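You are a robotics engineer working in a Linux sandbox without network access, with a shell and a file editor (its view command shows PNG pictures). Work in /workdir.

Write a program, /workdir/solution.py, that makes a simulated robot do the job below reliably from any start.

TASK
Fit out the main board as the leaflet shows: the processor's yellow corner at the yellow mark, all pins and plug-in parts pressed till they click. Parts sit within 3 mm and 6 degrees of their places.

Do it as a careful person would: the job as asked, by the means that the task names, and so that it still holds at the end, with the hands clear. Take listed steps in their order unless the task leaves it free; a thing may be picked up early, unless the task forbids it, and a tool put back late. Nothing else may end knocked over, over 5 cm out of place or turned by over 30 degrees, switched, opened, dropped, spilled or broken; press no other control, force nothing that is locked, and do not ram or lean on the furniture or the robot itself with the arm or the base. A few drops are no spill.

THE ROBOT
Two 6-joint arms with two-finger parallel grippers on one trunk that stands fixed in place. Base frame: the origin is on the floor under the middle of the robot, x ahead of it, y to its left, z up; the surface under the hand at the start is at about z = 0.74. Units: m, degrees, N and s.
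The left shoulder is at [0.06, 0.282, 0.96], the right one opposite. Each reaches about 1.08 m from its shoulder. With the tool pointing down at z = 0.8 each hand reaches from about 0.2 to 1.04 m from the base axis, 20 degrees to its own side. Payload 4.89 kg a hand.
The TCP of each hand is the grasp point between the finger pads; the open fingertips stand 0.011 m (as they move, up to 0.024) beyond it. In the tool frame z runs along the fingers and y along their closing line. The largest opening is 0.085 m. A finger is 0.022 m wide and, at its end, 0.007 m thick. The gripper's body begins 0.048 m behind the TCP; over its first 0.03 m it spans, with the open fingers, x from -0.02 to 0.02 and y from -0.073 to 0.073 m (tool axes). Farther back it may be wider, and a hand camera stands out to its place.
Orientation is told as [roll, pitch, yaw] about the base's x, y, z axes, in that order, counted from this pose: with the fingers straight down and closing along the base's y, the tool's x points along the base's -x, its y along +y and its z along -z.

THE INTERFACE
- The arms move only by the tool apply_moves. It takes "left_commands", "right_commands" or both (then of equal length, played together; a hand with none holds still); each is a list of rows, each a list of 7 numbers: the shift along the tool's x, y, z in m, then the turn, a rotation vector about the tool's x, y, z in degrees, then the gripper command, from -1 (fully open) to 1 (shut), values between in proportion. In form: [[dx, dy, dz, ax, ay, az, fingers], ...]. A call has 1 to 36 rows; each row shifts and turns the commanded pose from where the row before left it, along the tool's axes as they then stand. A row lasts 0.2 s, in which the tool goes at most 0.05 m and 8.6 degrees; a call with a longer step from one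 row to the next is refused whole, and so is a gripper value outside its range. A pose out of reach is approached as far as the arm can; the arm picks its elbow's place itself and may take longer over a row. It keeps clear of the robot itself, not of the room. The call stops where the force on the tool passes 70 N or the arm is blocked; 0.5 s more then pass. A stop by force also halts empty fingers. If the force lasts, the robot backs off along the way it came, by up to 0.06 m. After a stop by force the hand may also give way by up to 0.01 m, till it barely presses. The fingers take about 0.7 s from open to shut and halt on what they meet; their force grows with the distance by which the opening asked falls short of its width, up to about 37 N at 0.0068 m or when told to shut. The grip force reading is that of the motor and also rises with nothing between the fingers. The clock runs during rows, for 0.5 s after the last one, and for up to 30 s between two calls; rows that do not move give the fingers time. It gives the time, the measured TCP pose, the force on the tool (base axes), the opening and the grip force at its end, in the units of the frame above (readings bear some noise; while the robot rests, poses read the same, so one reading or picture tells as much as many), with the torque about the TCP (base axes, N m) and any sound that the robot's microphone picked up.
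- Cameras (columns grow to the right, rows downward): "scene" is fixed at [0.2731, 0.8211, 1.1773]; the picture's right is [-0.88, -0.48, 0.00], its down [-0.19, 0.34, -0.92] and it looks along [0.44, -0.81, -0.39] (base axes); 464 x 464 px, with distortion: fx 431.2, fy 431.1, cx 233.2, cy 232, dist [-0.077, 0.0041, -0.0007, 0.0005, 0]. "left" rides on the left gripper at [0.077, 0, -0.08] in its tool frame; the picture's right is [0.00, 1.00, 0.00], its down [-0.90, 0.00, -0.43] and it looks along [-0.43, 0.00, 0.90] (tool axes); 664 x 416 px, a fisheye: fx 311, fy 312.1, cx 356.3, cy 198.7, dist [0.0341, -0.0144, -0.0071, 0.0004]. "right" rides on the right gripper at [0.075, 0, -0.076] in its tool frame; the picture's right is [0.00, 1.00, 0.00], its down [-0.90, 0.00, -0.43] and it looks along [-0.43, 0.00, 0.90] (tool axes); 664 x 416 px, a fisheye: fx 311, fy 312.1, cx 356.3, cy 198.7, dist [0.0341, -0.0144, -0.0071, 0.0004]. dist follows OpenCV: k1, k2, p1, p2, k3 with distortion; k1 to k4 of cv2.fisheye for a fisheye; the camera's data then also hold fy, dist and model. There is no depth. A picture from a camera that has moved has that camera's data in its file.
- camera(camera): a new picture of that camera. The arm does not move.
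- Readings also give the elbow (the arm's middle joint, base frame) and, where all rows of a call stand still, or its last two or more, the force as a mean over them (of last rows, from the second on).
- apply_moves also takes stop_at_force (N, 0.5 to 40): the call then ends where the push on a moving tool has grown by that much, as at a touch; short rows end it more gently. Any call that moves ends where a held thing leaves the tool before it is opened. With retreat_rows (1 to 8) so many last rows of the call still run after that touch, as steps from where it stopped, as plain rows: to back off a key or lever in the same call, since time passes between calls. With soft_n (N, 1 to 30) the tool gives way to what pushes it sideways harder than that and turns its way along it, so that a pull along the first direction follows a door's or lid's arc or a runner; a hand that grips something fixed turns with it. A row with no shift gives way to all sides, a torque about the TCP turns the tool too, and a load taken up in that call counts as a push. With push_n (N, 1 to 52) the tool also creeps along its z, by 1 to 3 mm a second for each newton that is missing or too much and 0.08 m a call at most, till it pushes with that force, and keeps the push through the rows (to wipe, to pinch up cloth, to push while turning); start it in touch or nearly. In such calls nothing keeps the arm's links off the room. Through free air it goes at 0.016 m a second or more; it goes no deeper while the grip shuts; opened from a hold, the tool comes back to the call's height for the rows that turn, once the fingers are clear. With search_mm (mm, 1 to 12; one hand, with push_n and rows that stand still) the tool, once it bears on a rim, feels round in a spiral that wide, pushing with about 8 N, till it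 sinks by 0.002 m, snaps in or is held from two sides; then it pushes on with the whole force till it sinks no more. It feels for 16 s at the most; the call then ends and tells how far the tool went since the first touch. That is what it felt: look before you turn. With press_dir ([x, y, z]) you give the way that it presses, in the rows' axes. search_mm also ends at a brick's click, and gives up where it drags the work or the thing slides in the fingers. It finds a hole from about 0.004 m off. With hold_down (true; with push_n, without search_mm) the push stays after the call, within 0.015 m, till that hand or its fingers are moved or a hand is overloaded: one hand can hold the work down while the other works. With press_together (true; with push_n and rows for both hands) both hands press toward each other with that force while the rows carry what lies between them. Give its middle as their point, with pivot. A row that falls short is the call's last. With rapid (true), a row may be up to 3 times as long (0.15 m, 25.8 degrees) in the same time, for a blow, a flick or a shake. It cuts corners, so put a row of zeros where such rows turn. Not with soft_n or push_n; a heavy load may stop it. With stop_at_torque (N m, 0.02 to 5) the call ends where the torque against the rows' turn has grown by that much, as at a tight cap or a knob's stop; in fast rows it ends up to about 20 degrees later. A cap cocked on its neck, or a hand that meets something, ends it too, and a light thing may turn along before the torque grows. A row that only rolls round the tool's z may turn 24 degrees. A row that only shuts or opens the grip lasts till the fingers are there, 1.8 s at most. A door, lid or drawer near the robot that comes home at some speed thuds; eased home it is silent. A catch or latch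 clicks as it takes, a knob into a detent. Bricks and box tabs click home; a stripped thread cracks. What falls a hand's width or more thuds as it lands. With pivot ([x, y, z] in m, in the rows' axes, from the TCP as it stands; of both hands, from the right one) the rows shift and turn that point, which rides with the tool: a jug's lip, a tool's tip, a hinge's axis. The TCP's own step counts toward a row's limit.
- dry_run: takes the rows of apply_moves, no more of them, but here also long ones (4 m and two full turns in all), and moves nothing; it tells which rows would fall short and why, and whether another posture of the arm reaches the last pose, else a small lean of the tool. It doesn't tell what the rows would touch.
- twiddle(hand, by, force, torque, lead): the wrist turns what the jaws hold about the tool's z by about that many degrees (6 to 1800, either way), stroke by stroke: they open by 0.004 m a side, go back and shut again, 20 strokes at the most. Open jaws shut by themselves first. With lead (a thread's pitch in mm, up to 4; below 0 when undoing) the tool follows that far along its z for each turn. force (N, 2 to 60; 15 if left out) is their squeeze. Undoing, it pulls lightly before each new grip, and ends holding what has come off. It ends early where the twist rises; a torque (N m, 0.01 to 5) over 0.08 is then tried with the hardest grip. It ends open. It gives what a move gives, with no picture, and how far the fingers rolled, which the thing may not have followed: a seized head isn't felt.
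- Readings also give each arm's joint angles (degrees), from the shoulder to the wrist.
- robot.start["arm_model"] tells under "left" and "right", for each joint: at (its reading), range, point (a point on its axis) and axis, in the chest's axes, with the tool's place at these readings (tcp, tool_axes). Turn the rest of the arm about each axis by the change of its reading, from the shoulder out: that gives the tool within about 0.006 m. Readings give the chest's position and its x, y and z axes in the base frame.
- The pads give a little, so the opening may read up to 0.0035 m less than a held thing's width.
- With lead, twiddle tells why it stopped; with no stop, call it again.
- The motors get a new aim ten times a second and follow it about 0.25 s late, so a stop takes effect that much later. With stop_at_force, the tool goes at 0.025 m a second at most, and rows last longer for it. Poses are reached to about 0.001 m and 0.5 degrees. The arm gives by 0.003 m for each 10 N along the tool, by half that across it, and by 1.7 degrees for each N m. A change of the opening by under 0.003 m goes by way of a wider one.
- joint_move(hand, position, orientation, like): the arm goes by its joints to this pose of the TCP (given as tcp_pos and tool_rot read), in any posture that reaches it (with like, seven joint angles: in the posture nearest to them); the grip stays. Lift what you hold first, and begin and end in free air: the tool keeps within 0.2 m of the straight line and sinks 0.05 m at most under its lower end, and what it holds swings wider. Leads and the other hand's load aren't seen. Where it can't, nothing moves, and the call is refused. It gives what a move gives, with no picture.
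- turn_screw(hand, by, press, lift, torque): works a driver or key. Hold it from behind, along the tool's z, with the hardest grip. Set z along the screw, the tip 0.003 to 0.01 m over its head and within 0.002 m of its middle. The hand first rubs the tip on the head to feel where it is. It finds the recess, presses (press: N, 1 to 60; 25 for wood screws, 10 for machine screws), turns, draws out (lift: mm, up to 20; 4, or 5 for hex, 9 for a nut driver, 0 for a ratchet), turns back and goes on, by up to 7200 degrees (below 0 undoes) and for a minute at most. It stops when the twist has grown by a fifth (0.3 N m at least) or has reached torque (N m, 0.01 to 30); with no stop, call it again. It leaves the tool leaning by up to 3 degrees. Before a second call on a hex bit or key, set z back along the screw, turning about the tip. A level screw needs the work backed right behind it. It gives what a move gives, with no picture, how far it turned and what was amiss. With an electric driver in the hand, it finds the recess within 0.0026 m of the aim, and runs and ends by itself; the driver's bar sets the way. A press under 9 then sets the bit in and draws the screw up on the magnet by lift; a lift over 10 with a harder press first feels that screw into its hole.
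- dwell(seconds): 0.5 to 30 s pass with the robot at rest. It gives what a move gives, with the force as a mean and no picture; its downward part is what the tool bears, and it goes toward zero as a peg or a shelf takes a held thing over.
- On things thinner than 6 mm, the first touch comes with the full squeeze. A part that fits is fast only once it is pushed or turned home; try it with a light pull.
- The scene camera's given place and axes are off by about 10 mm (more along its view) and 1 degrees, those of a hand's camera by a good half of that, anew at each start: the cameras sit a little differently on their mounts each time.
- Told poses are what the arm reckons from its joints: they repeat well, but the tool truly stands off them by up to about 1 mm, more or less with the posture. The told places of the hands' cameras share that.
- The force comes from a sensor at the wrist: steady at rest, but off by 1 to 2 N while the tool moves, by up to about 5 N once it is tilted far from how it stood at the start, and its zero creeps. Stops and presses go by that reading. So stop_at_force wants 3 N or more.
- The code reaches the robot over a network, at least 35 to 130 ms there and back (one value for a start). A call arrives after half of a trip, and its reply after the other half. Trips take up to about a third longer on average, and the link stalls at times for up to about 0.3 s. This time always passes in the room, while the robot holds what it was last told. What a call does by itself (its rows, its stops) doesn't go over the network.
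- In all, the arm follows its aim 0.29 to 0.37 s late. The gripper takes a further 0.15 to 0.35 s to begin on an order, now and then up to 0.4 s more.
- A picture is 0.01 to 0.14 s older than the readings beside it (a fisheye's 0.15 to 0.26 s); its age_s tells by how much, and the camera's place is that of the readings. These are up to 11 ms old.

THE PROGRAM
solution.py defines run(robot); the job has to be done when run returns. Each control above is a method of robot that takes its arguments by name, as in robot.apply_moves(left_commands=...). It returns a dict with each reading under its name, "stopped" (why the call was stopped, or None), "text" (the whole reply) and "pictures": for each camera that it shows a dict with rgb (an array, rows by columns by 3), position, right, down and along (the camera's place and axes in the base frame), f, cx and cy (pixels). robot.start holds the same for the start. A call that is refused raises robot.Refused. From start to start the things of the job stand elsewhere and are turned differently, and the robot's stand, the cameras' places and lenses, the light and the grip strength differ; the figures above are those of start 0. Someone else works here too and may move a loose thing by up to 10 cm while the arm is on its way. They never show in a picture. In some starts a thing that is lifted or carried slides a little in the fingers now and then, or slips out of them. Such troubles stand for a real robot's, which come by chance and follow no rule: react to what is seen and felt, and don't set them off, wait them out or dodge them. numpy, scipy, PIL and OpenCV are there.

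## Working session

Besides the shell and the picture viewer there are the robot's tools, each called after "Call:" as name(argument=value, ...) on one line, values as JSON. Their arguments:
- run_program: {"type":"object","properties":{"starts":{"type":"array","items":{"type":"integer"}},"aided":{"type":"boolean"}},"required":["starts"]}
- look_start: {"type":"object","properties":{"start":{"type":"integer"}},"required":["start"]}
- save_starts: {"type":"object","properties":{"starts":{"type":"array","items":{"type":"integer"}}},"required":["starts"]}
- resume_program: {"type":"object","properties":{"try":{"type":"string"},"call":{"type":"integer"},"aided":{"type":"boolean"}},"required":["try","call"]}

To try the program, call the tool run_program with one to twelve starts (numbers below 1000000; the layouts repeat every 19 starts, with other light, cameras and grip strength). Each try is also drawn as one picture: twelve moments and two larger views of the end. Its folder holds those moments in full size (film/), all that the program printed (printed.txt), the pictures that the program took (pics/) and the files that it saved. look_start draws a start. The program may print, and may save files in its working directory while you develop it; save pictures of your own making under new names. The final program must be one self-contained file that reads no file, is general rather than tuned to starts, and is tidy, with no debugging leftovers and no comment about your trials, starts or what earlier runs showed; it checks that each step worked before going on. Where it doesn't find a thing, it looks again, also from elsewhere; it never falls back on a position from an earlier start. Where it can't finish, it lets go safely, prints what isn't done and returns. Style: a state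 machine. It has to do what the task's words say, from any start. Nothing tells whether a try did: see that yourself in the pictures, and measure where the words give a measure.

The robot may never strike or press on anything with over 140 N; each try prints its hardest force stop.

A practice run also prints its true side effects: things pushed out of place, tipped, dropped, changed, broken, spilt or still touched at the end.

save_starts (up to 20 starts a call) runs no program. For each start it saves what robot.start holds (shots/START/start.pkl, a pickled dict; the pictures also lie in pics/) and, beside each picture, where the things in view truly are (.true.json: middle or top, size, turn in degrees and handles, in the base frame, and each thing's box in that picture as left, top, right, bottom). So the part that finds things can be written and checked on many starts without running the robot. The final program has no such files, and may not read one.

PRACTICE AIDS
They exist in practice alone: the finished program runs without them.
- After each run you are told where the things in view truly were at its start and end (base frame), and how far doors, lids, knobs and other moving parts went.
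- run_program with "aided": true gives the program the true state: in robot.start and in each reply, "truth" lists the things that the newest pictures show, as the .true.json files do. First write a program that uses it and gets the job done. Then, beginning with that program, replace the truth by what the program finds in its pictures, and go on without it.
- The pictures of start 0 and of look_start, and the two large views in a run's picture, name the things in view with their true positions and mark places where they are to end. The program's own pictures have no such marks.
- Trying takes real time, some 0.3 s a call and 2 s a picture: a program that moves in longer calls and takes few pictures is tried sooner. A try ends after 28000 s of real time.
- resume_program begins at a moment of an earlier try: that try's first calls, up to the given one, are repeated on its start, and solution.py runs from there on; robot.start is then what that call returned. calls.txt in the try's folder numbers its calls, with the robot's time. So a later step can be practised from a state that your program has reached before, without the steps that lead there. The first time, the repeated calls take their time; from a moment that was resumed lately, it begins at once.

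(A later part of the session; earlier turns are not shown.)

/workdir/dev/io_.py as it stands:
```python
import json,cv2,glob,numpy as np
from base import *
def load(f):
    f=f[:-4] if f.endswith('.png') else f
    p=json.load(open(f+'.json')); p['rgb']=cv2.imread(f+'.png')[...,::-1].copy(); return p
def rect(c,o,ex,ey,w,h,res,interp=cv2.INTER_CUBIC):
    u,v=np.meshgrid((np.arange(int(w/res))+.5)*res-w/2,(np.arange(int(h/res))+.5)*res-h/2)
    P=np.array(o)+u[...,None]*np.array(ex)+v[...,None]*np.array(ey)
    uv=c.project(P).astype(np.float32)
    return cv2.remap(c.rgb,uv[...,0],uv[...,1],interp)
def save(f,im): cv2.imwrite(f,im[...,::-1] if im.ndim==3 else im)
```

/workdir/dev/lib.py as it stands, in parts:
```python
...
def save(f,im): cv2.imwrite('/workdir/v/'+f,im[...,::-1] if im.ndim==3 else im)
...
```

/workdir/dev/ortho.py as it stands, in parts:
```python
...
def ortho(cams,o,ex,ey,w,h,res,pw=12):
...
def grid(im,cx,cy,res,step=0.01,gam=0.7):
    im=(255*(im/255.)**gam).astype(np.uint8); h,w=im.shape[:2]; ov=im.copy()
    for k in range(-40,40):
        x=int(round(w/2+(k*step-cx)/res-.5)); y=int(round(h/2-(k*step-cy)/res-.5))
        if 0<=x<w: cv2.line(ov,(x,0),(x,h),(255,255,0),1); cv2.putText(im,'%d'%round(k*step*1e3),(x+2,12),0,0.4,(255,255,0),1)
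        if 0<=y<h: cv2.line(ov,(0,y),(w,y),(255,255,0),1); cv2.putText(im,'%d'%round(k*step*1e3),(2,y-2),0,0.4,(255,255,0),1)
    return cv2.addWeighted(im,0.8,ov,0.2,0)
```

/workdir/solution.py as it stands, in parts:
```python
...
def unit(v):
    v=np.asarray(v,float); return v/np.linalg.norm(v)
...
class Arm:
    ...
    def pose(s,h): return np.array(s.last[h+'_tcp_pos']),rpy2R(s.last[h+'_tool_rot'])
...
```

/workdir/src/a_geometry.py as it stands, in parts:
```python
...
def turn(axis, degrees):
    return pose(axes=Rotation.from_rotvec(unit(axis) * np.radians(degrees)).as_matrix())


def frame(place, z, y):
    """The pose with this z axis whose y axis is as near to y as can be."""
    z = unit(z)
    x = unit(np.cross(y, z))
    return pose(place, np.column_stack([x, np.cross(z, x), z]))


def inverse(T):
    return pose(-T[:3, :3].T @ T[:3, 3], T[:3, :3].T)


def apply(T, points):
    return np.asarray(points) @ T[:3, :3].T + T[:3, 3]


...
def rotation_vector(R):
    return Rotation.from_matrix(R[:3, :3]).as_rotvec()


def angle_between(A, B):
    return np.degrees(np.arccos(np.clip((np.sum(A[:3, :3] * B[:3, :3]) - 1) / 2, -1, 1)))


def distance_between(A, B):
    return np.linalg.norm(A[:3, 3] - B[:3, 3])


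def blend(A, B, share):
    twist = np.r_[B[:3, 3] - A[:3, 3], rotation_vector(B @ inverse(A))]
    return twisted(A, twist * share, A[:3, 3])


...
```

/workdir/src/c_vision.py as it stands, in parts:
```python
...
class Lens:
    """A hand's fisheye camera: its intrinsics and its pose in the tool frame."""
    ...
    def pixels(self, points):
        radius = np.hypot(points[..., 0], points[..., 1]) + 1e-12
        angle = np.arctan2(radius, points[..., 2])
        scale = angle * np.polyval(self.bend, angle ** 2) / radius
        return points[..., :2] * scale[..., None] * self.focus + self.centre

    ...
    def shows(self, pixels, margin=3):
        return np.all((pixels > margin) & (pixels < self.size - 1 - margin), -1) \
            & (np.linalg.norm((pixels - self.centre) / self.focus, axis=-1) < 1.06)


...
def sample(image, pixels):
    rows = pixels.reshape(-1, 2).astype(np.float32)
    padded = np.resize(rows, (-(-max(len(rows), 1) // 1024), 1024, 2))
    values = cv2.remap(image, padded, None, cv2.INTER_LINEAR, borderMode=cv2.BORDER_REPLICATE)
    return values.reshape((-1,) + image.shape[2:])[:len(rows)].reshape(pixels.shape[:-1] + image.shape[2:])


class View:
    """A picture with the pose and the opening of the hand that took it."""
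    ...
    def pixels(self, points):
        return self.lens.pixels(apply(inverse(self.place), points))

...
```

View /workdir/v/m.png

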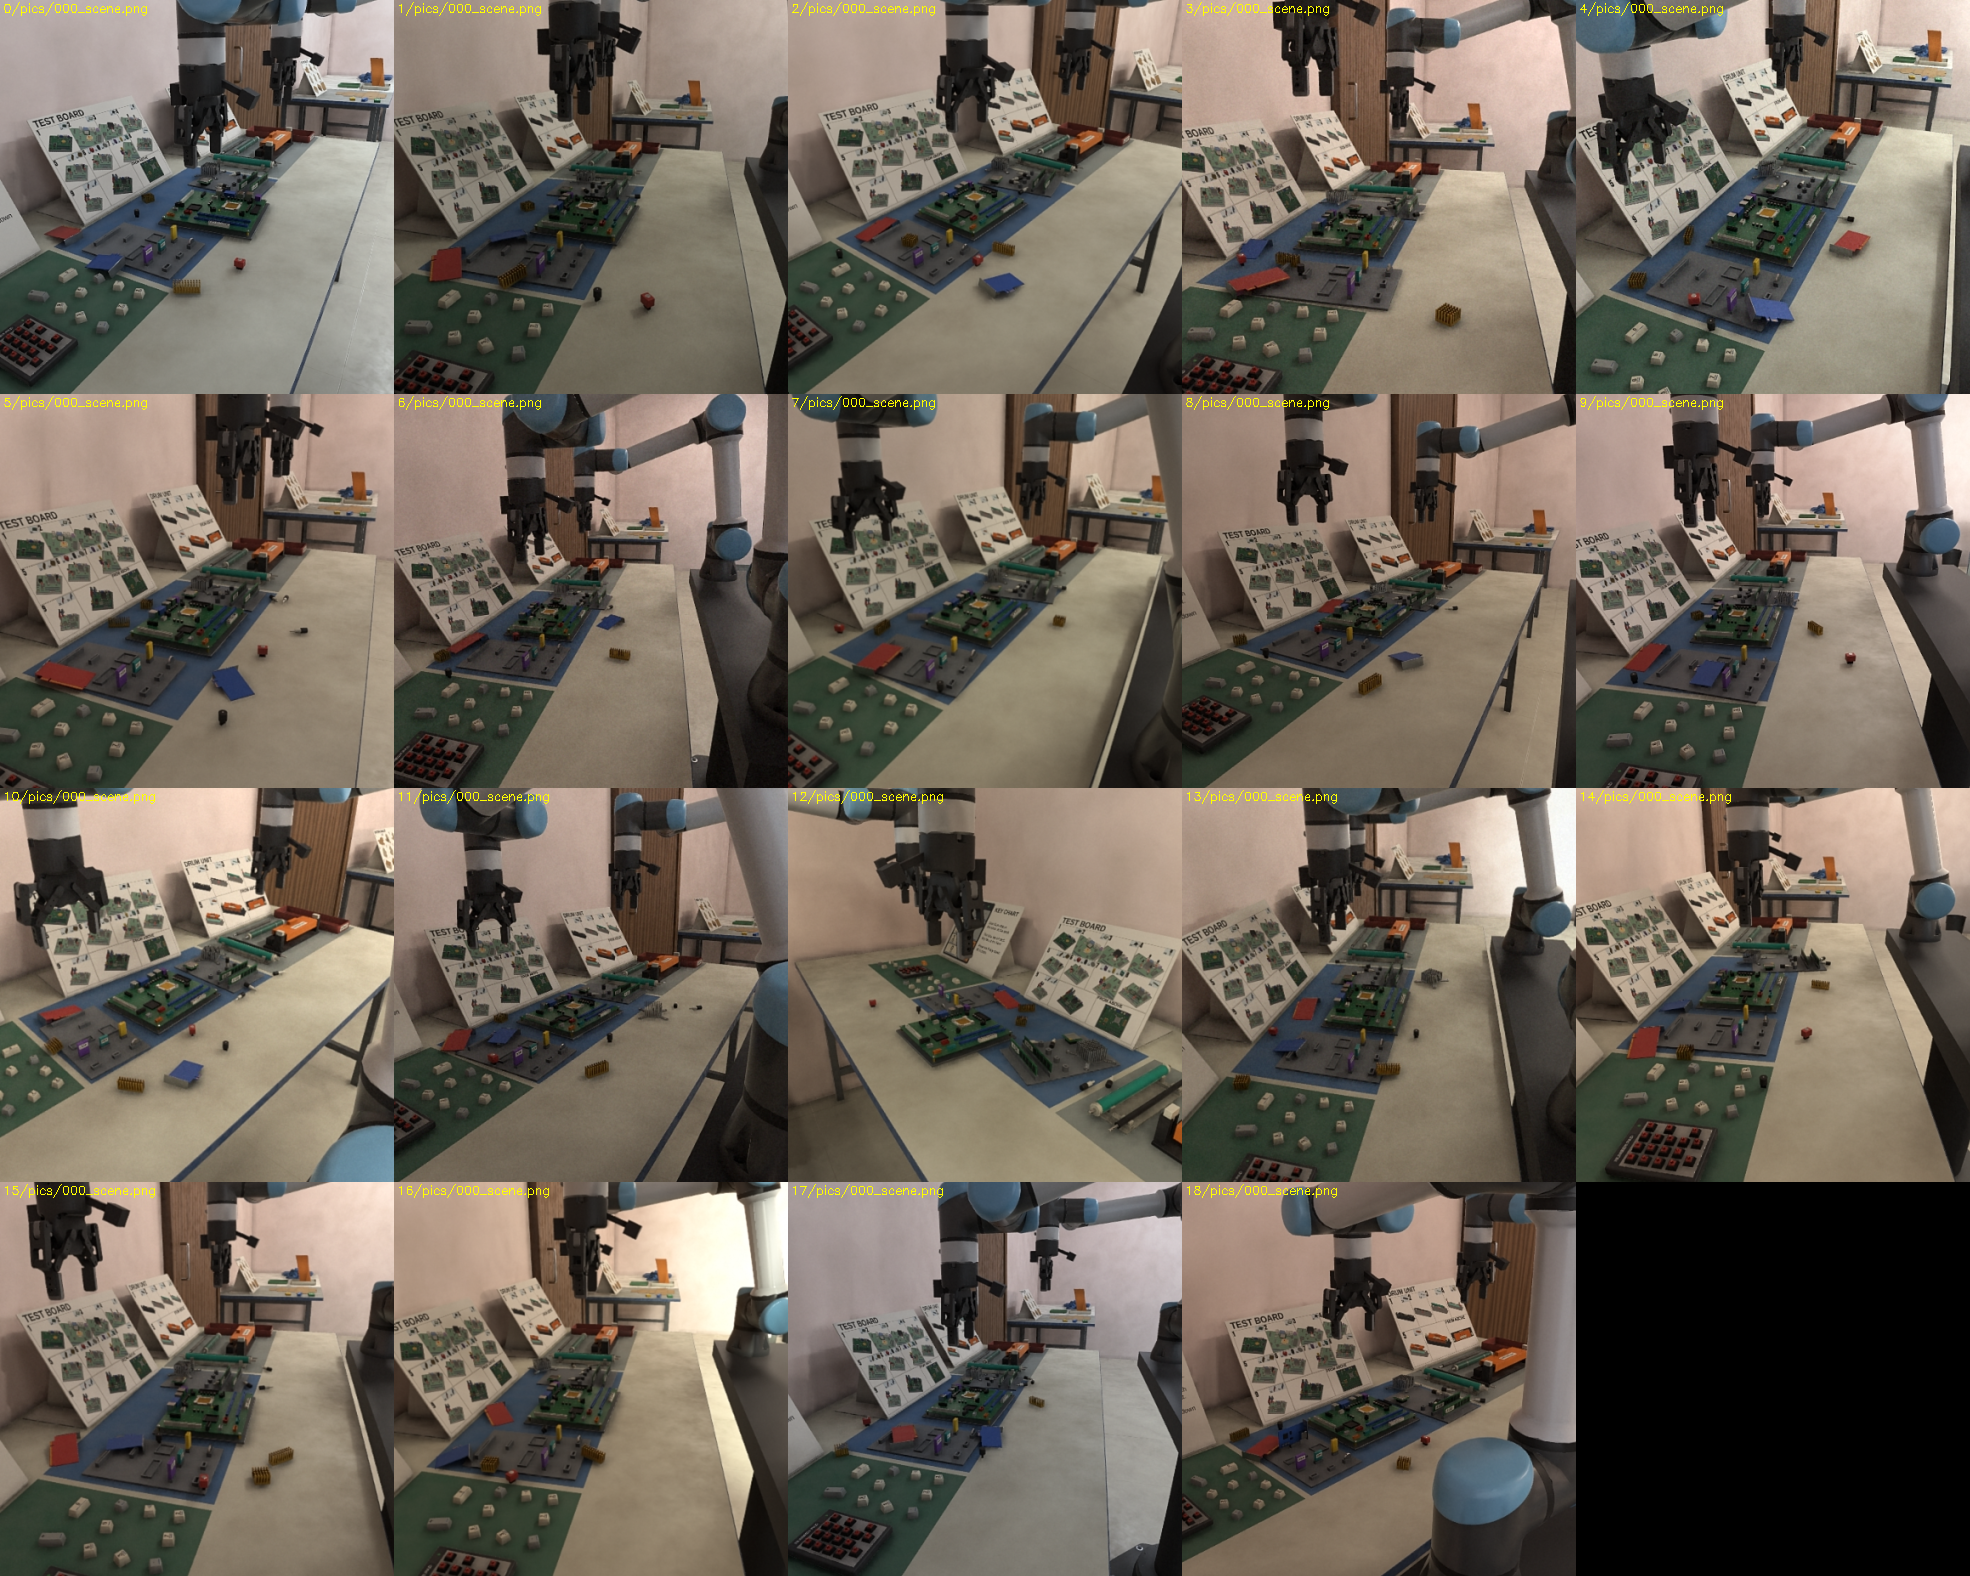

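```bash
cd /workdir; cat > /tmp/t.py <<'E'
import sys; sys.path.insert(0,'/workdir/dev')
from ortho import *
fs,cc,_=pickle.load(open('/workdir/runs/004_start0/ba.pkl','rb'))
cc=[c for f,c in zip(fs,cc) if 'scene' not in f]
im=ortho(cc,[0.76,0.04,0.74],[0,-1,0],[1,0,0],1.1,0.66,0.0006,pw=6)
save('/workdir/v/o.png',grid(im,-0.04,0.76,0.0006,step=0.05))
E
python3 /tmp/t.py
```

```text
(no output)
```

View /workdir/v/o.png

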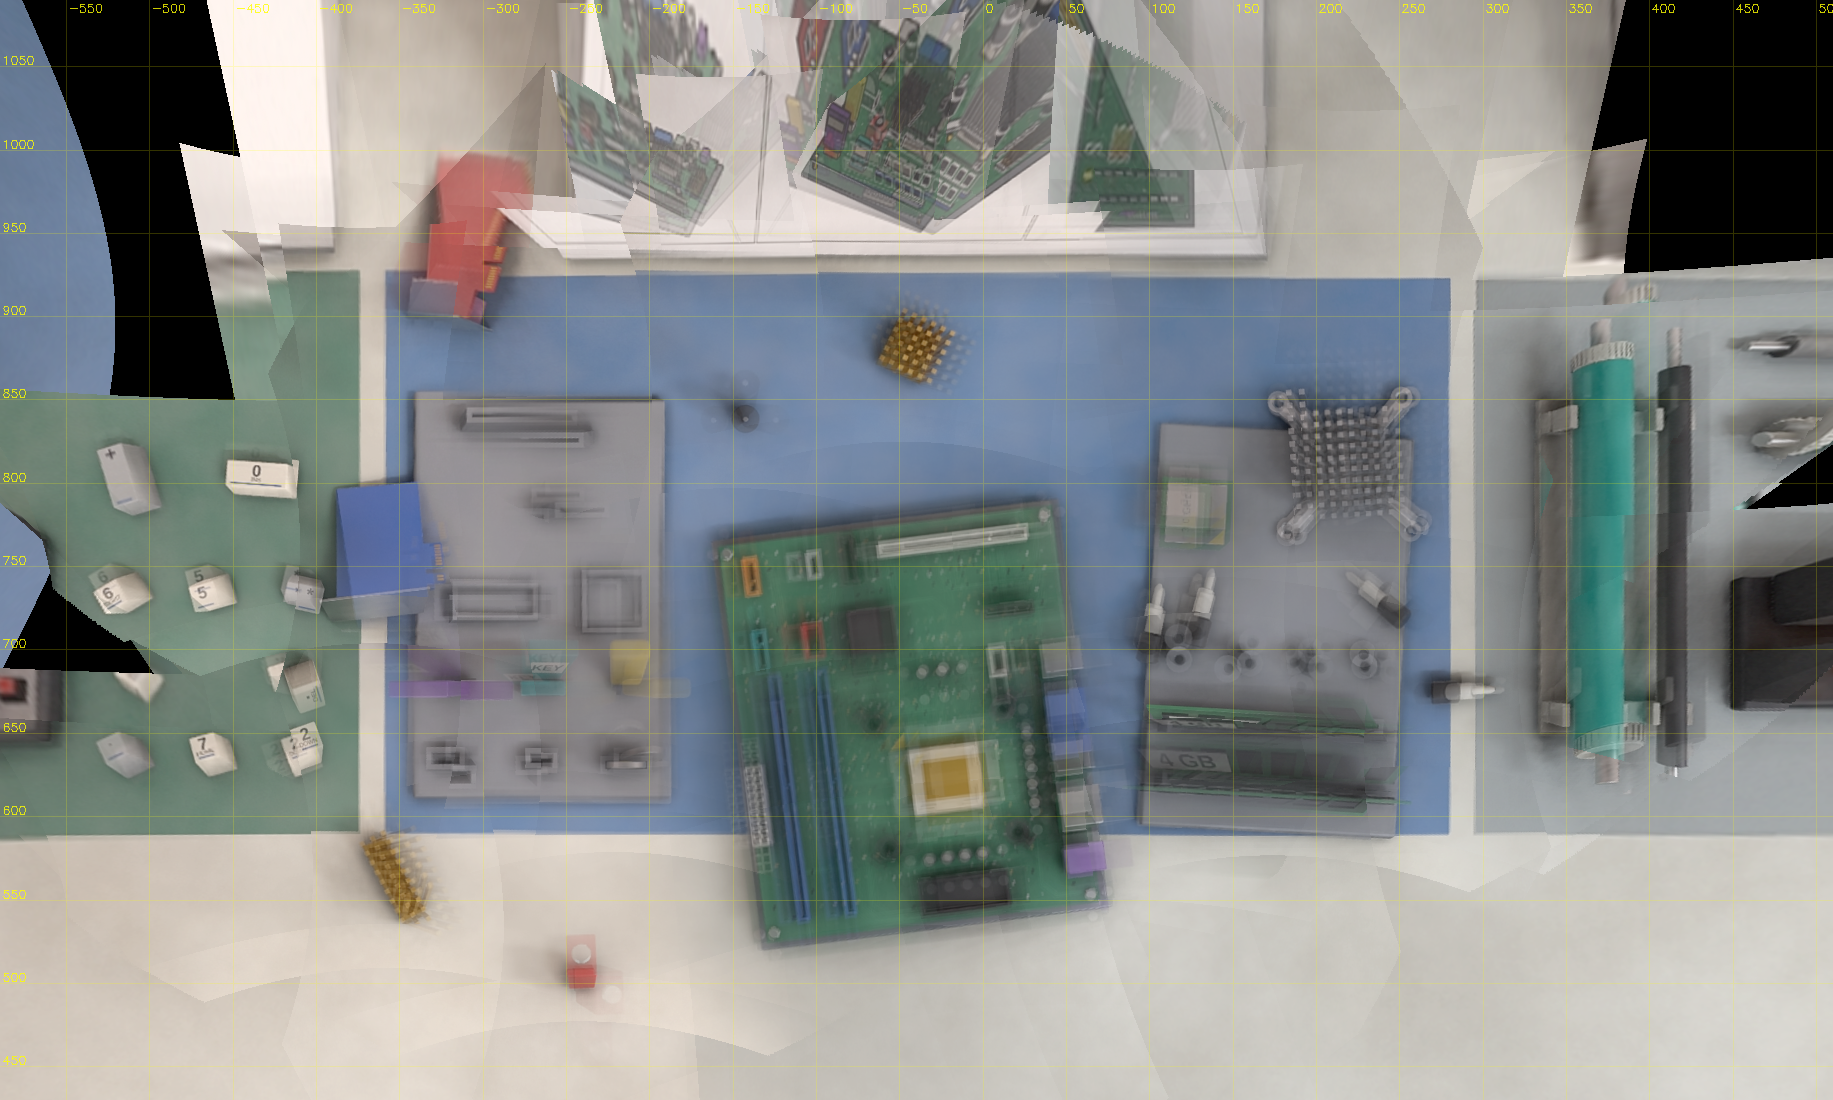

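```bash
cd /workdir; cat > src/e_arms.py <<'E'


# ---------------------------------------------------------------- the arms

WIDEST = 0.085
SHOULDER = np.array([0.06, -0.42, 0.96])
UPPER_ARM, FOREARM, WRIST_OFFSET, WRIST_LINK, TOOL_LENGTH = 0.425, 0.392, 0.134, 0.1, 0.242
JOINT_RANGES = np.array([(-60, 100), (-40, 85), (12, 158), (-60, 267), (14, 166), (-172, 172)])
ROW_SHIFT, ROW_TURN, MOST_ROWS = 0.045, 8.3, 36


def dot(a, b):
    return np.sum(a * b, -1)


class Hand:
    """One arm with its gripper and its camera, as last read."""

    def __init__(self, name, start):
        self.name = name
        self.side = 1 if name == "left" else -1
        self.read(start)
        self.lens = Lens(start["pictures"][name], self.tool)
        self.asked = WIDEST
        self.part = None

    def read(self, reply):
        tilt = Rotation.from_euler("xyz", reply[self.name + "_tool_rot"], degrees=True).as_matrix()
        self.tool = pose(reply[self.name + "_tcp_pos"], tilt @ DOWN[:3, :3])
        self.force = np.array(reply[self.name + "_contact_force"])
        self.opening = float(np.clip(reply[self.name + "_opening"], 0, WIDEST))

    def posture(self, tools):
        """For tool poses: the joint angles (NaN out of reach), and balls (centre, radius) that fill the arm."""
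        mirror = np.array([1, -self.side, 1])
        tool_x, tool_z, place = [tools[..., :3, column] * mirror for column in (0, 2, 3)]
        wrist = place - TOOL_LENGTH * tool_z
        out = wrist - SHOULDER
        with np.errstate(invalid="ignore"):
            swing = np.arctan2(out[..., 1], out[..., 0]) - np.arcsin(WRIST_OFFSET / np.hypot(out[..., 0], out[..., 1]))
            ahead = np.stack([np.cos(swing), np.sin(swing), 0 * swing], -1)
            across = np.cross(Z, ahead)
            strut = unit(np.cross(tool_z, across))
            heel = out - WRIST_LINK * strut
            far, high = dot(heel, ahead), heel[..., 2]
            bend = np.arccos((far ** 2 + high ** 2 - UPPER_ARM ** 2 - FOREARM ** 2) / (2 * UPPER_ARM * FOREARM))
            lean = np.arctan2(far, high) - np.arctan2(FOREARM * np.sin(bend), UPPER_ARM + FOREARM * np.cos(bend))
            joints = np.degrees(np.stack([
                swing, lean, bend, lean + bend + np.arctan2(strut[..., 2], dot(strut, ahead)),
                np.arccos(dot(tool_z, across)),
                np.arctan2(dot(np.cross(-strut, tool_x), tool_z), dot(-strut, tool_x))], -1))
        elbow = SHOULDER + UPPER_ARM * (ahead * np.sin(lean)[..., None] + Z * np.cos(lean)[..., None])
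        heel = heel + SHOULDER
        limbs = [(SHOULDER + WRIST_OFFSET * across, elbow + WRIST_OFFSET * across, 0.065, 7),
                 (elbow, heel - WRIST_OFFSET * across, 0.055, 8),
                 (heel - 0.15 * across, heel, 0.052, 4), (heel - 0.02 * strut, wrist, 0.052, 3),
                 (wrist - 0.02 * tool_z, place - 0.125 * tool_z, 0.048, 4)]
        centres = [(a + (b - a) * share) * mirror for a, b, _, count in limbs for share in np.linspace(0, 1, count)]
        return joints, np.stack(centres, -2), np.concatenate([[radius] * count for _, _, radius, count in limbs])

    def leeway(self, tools):
        """How many degrees the joint nearest to its limit has left; below zero the pose is out of reach."""
        joints = self.posture(tools)[0]
        return np.nan_to_num(np.minimum(joints - JOINT_RANGES[:, 0], JOINT_RANGES[:, 1] - joints).min(-1), nan=-99)


def divided(poses, step=ROW_SHIFT, degrees=ROW_TURN):
    """The same way with poses put in between, so that no step is too long."""
    way = [poses[0]]
    for A, B in zip(poses, poses[1:]):
        count = max(1, int(np.ceil(max(distance_between(A, B) / step, angle_between(A, B) / degrees))))
        way += [blend(A, B, (k + 1) / count) for k in range(count)]
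    return way


def rows_along(way, opening):
    fingers = float(np.clip(1 - 2 * opening / WIDEST, -1, 1))
    steps = [inverse(A) @ B for A, B in zip(way, way[1:])]
    return [[*map(float, step[:3, 3]), *map(float, np.degrees(rotation_vector(step))), fingers] for step in steps]


class Rig:
    """The robot's controls, in terms of poses in the base frame."""

    def __init__(self, robot):
        self.robot = robot
        self.left, self.right = self.hands = [Hand(name, robot.start) for name in ("left", "right")]
        self.heard = ""

    def other(self, hand):
        return self.right if hand is self.left else self.left

    def note(self, reply):
        for hand in self.hands:
            hand.read(reply)
        self.heard += reply["text"]
        return reply

    def play(self, ways, rest=0, step=ROW_SHIFT, degrees=ROW_TURN, **options):
        """Moves each hand through its list of poses, then rests for some rows; gives why it stopped, if it did."""
        ways = {hand: divided([hand.tool] + list(way), step, degrees) for hand, way in ways.items()}
        length = max(2, max(len(way) for way in ways.values()) + rest)
        rows = {hand.name + "_commands": rows_along(way + way[-1:] * (length - len(way)), hand.asked)
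                for hand, way in ways.items()}
        for first in range(0, length - 1, MOST_ROWS):
            commands = {key: value[first:first + MOST_ROWS] for key, value in rows.items()}
            stopped = self.note(self.robot.apply_moves(**commands, **options))["stopped"]
            if stopped:
                return stopped
        return None

    def picture(self, hand):
        return View(self.robot.camera(camera=hand.name)["pictures"][hand.name], hand.lens, round(hand.opening, 4))
E
cat > dev/build.py <<'E'
import glob,sys
# python3 dev/build.py            -> final program from src/
# python3 dev/build.py exp/x.py   -> src (without z_) + experiment
fs=sorted(glob.glob('/workdir/src/[a-z]_*.py'))
if len(sys.argv)>1: fs=fs+sys.argv[1:]
open('/workdir/solution.py','w').write(''.join(open(f).read() for f in fs))
compile(open('/workdir/solution.py').read(),'solution.py','exec'); print(len(open('/workdir/solution.py').readlines()),'lines')
E
mkdir -p exp; cat > /tmp/t.py <<'E'
exec(open('/workdir/dev/lib.py').read())
L=pickle.load(open('/workdir/runs/006_start6/log.pkl','rb')); st=pickle.load(open('/workdir/shots/6/start.pkl','rb'))
H=[Hand(n,st) for n in('left','right')]
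for r in L[::2]:
    for h in H:
        h.read(r['st']); j,c,rad=h.posture(h.tool); print(h.name,j,np.array(r['st'][h.name+'_joint angles']),c[7],r['st'][h.name+'_elbow'])
def find_mat(start):
    g=np.indices((110,150)).transpose(1,2,0)*0.01+(0.2,-0.7); P=np.dstack([g,np.full(g.shape[:2],TABLE_Z)]); sc=np.zeros(g.shape[:2],np.float32)
    for n in('left','right'):
        h=Hand(n,start); v=View(start['pictures'][n],h.lens,0.085); px=v.pixels(P); c=sample(v.rgb,px).astype(float)+3
        b=np.log(c[...,2]/c[...,0]); ok=h.lens.shows(px)&(c.max(-1)>40)
        sc+=ok*np.clip((b-0.22)*8,-1,1).astype(np.float32)
    k=np.full((34+7,64+7),-1.0,np.float32); k[3:-3,3:-3]=0.6
    s=cv2.filter2D(sc,-1,k,borderType=cv2.BORDER_CONSTANT); i=np.unravel_index(s.argmax(),s.shape); return g[i],s.max()
for s in range(19): print(s,find_mat(pickle.load(open(f'/workdir/shots/{s}/start.pkl','rb'))))
E
python3 /tmp/t.py
```

```text
left [ -20.04  -11.15  121.42   74.04   31.59 -130.56] [ -20.1  -11.2    0.   121.4   74.1   31.6 -130.5] [-0.02  0.39  1.38] [-0.015, 0.3849, 1.3769]
right [ 29.19   8.54 105.25 113.6   90.35  29.19] [ 29.2   8.5   0.  105.3 113.6  90.3  29.2] [ 0.12 -0.39  1.38] [0.1119, -0.3831, 1.38]
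left [  -8.02  -11.74  123.46   95.47   26.22 -108.33] [  -8.   -11.8    0.   123.5   95.5   26.3 -108.3] [-0.03  0.41  1.38] [-0.025, 0.401, 1.376]
right [ 28.93   8.28 105.46 113.74  89.78  28.93] [ 28.9   8.3   0.  105.4 113.7  89.8  28.9] [ 0.11 -0.39  1.38] [0.1102, -0.3838, 1.3809]
left [  -8.02  -11.74  123.46   95.47   26.22 -108.33] [  -8.   -11.8    0.   123.5   95.5   26.3 -108.3] [-0.03  0.41  1.38] [-0.025, 0.401, 1.376]
right [ 29.14   8.54 105.35 113.93  90.14 -60.86] [ 29.1   8.5   0.  105.4 113.9  90.1 -60.8] [ 0.12 -0.39  1.38] [0.1121, -0.3829, 1.3798]
left [  -8.01  -11.74  123.47   95.51   26.22 -108.3 ] [  -8.   -11.8    0.   123.5   95.5   26.3 -108.3] [-0.03  0.41  1.38] [-0.025, 0.401, 1.376]
right [  29.34    8.39  105.32  113.68   90.3  -175.06] [  29.3    8.4    0.   105.3  113.6   90.3 -175.1] [ 0.11 -0.39  1.38] [0.1109, -0.383, 1.38]
left [  -8.02  -11.74  123.46   95.47   26.22 -108.33] [  -8.   -11.8    0.   123.5   95.5   26.3 -108.3] [-0.03  0.41  1.38] [-0.025, 0.401, 1.376]
right [  29.56    8.41  105.26  113.65   90.3  -175.34] [  29.6    8.4    0.   105.3  113.6   90.3 -175.4] [ 0.11 -0.39  1.38] [0.1109, -0.383, 1.38]
left [  -8.02  -11.74  123.46   95.47   26.22 -108.33] [  -8.   -11.8    0.   123.5   95.5   26.3 -108.3] [-0.03  0.41  1.38] [-0.025, 0.401, 1.376]
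right [ 29.06   8.49 105.28 113.54  89.99 -61.44] [ 29.1   8.5   0.  105.3 113.6  90.  -61.4] [ 0.11 -0.39  1.38] [0.1109, -0.383, 1.38]
0 (array([0.76, 0.03]), np.float32(320.28357))
1 (array([0.66, 0.04]), np.float32(759.0183))
2 (array([0.71, 0.13]), np.float32(401.50275))
3 (array([0.67, 0.15]), np.float32(425.57306))
4 (array([0.61, 0.09]), np.float32(370.24542))
5 (array([0.71, 0.08]), np.float32(345.22052))
6 (array([0.66, 0.05]), np.float32(508.57202))
7 (array([0.61, 0.08]), np.float32(191.40962))
8 (array([ 0.3 , -0.24]), np.float32(221.59999))
9 (array([0.66, 0.04]), np.float32(394.43674))
10 (array([ 0.26, -0.18]), np.float32(233.0))
11 (array([0.65, 0.02]), np.float32(428.86972))
12 (array([0.86, 0.04]), np.float32(465.3391))
13 (array([0.6 , 0.04]), np.float32(351.03363))
14 (array([0.65, 0.04]), np.float32(1035.6199))
15 (array([0.59, 0.04]), np.float32(402.37308))
16 (array([0.66, 0.03]), np.float32(255.50247))
17 (array([0.75, 0.14]), np.float32(363.85748))
18 (array([0.2 , 0.16]), np.float32(259.0))
```

```bash
cd /workdir; cat > exp/survey.py <<'E'

import os,pickle,time
def camera_pose(hand, eye, pitch, yaw=0.0):
    R = turn(Z, yaw) @ turn(Y, pitch) @ DOWN
    return pose(np.array(eye) - apply(R, hand.lens.mount[:3, 3]), R[:3, :3])
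def run(robot):
    s=int(os.getcwd().split('start')[-1])%19; t0=time.time()
    mx=[76,66,71,66,61,71,66,61,71,66,76,66,86,61,66,61,66,76,66][s]/100; my=[4,4,14,14,9,9,4,9,4,4,4,4,4,4,4,4,4,14,4][s]/100
    rig=Rig(robot); log=[]; truth={}
    def shot(h):
        r=robot.camera(camera=h.name); log.append({'pictures':r['pictures'],'st':{h.name+'_opening':h.opening},'truth':r.get('truth')})
    for col,rows in ((0,(-0.24,-0.07,0.10)),(1,(0.10,-0.07,-0.24))):
        for x in rows:
            st=rig.play({rig.left:[camera_pose(rig.left,(mx+x,my+0.27-0.18*col,1.01),15)],rig.right:[camera_pose(rig.right,(mx+x,my-0.09-0.18*col,1.01),15)]},rest=2)
            if st: print(st)
            shot(rig.left); shot(rig.right)
    b=[t for l in log for t in l['truth'] if t['name']=='main board'][0]['centre']
    for h in rig.hands:
        o=rig.other(h); rig.play({o:[pose((0.45,0.45*o.side,1.0),DOWN[:3,:3])]})
        for yaw,op in ((-70,0.085),(20,0.05),(110,0.02)):
            yaw*=-h.side; h.asked=op
            st=rig.play({h:[camera_pose(h,np.r_[b[:2],0.93]-0.05*apply(turn(Z,yaw),X),5,yaw)]},rest=2)
            if st: print(st)
            shot(h)
        h.asked=0.085
    pickle.dump(log,open('log.pkl','wb')); print('real',time.time()-t0)
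E
python3 dev/build.py exp/survey.py
```

```text
673 lines
```

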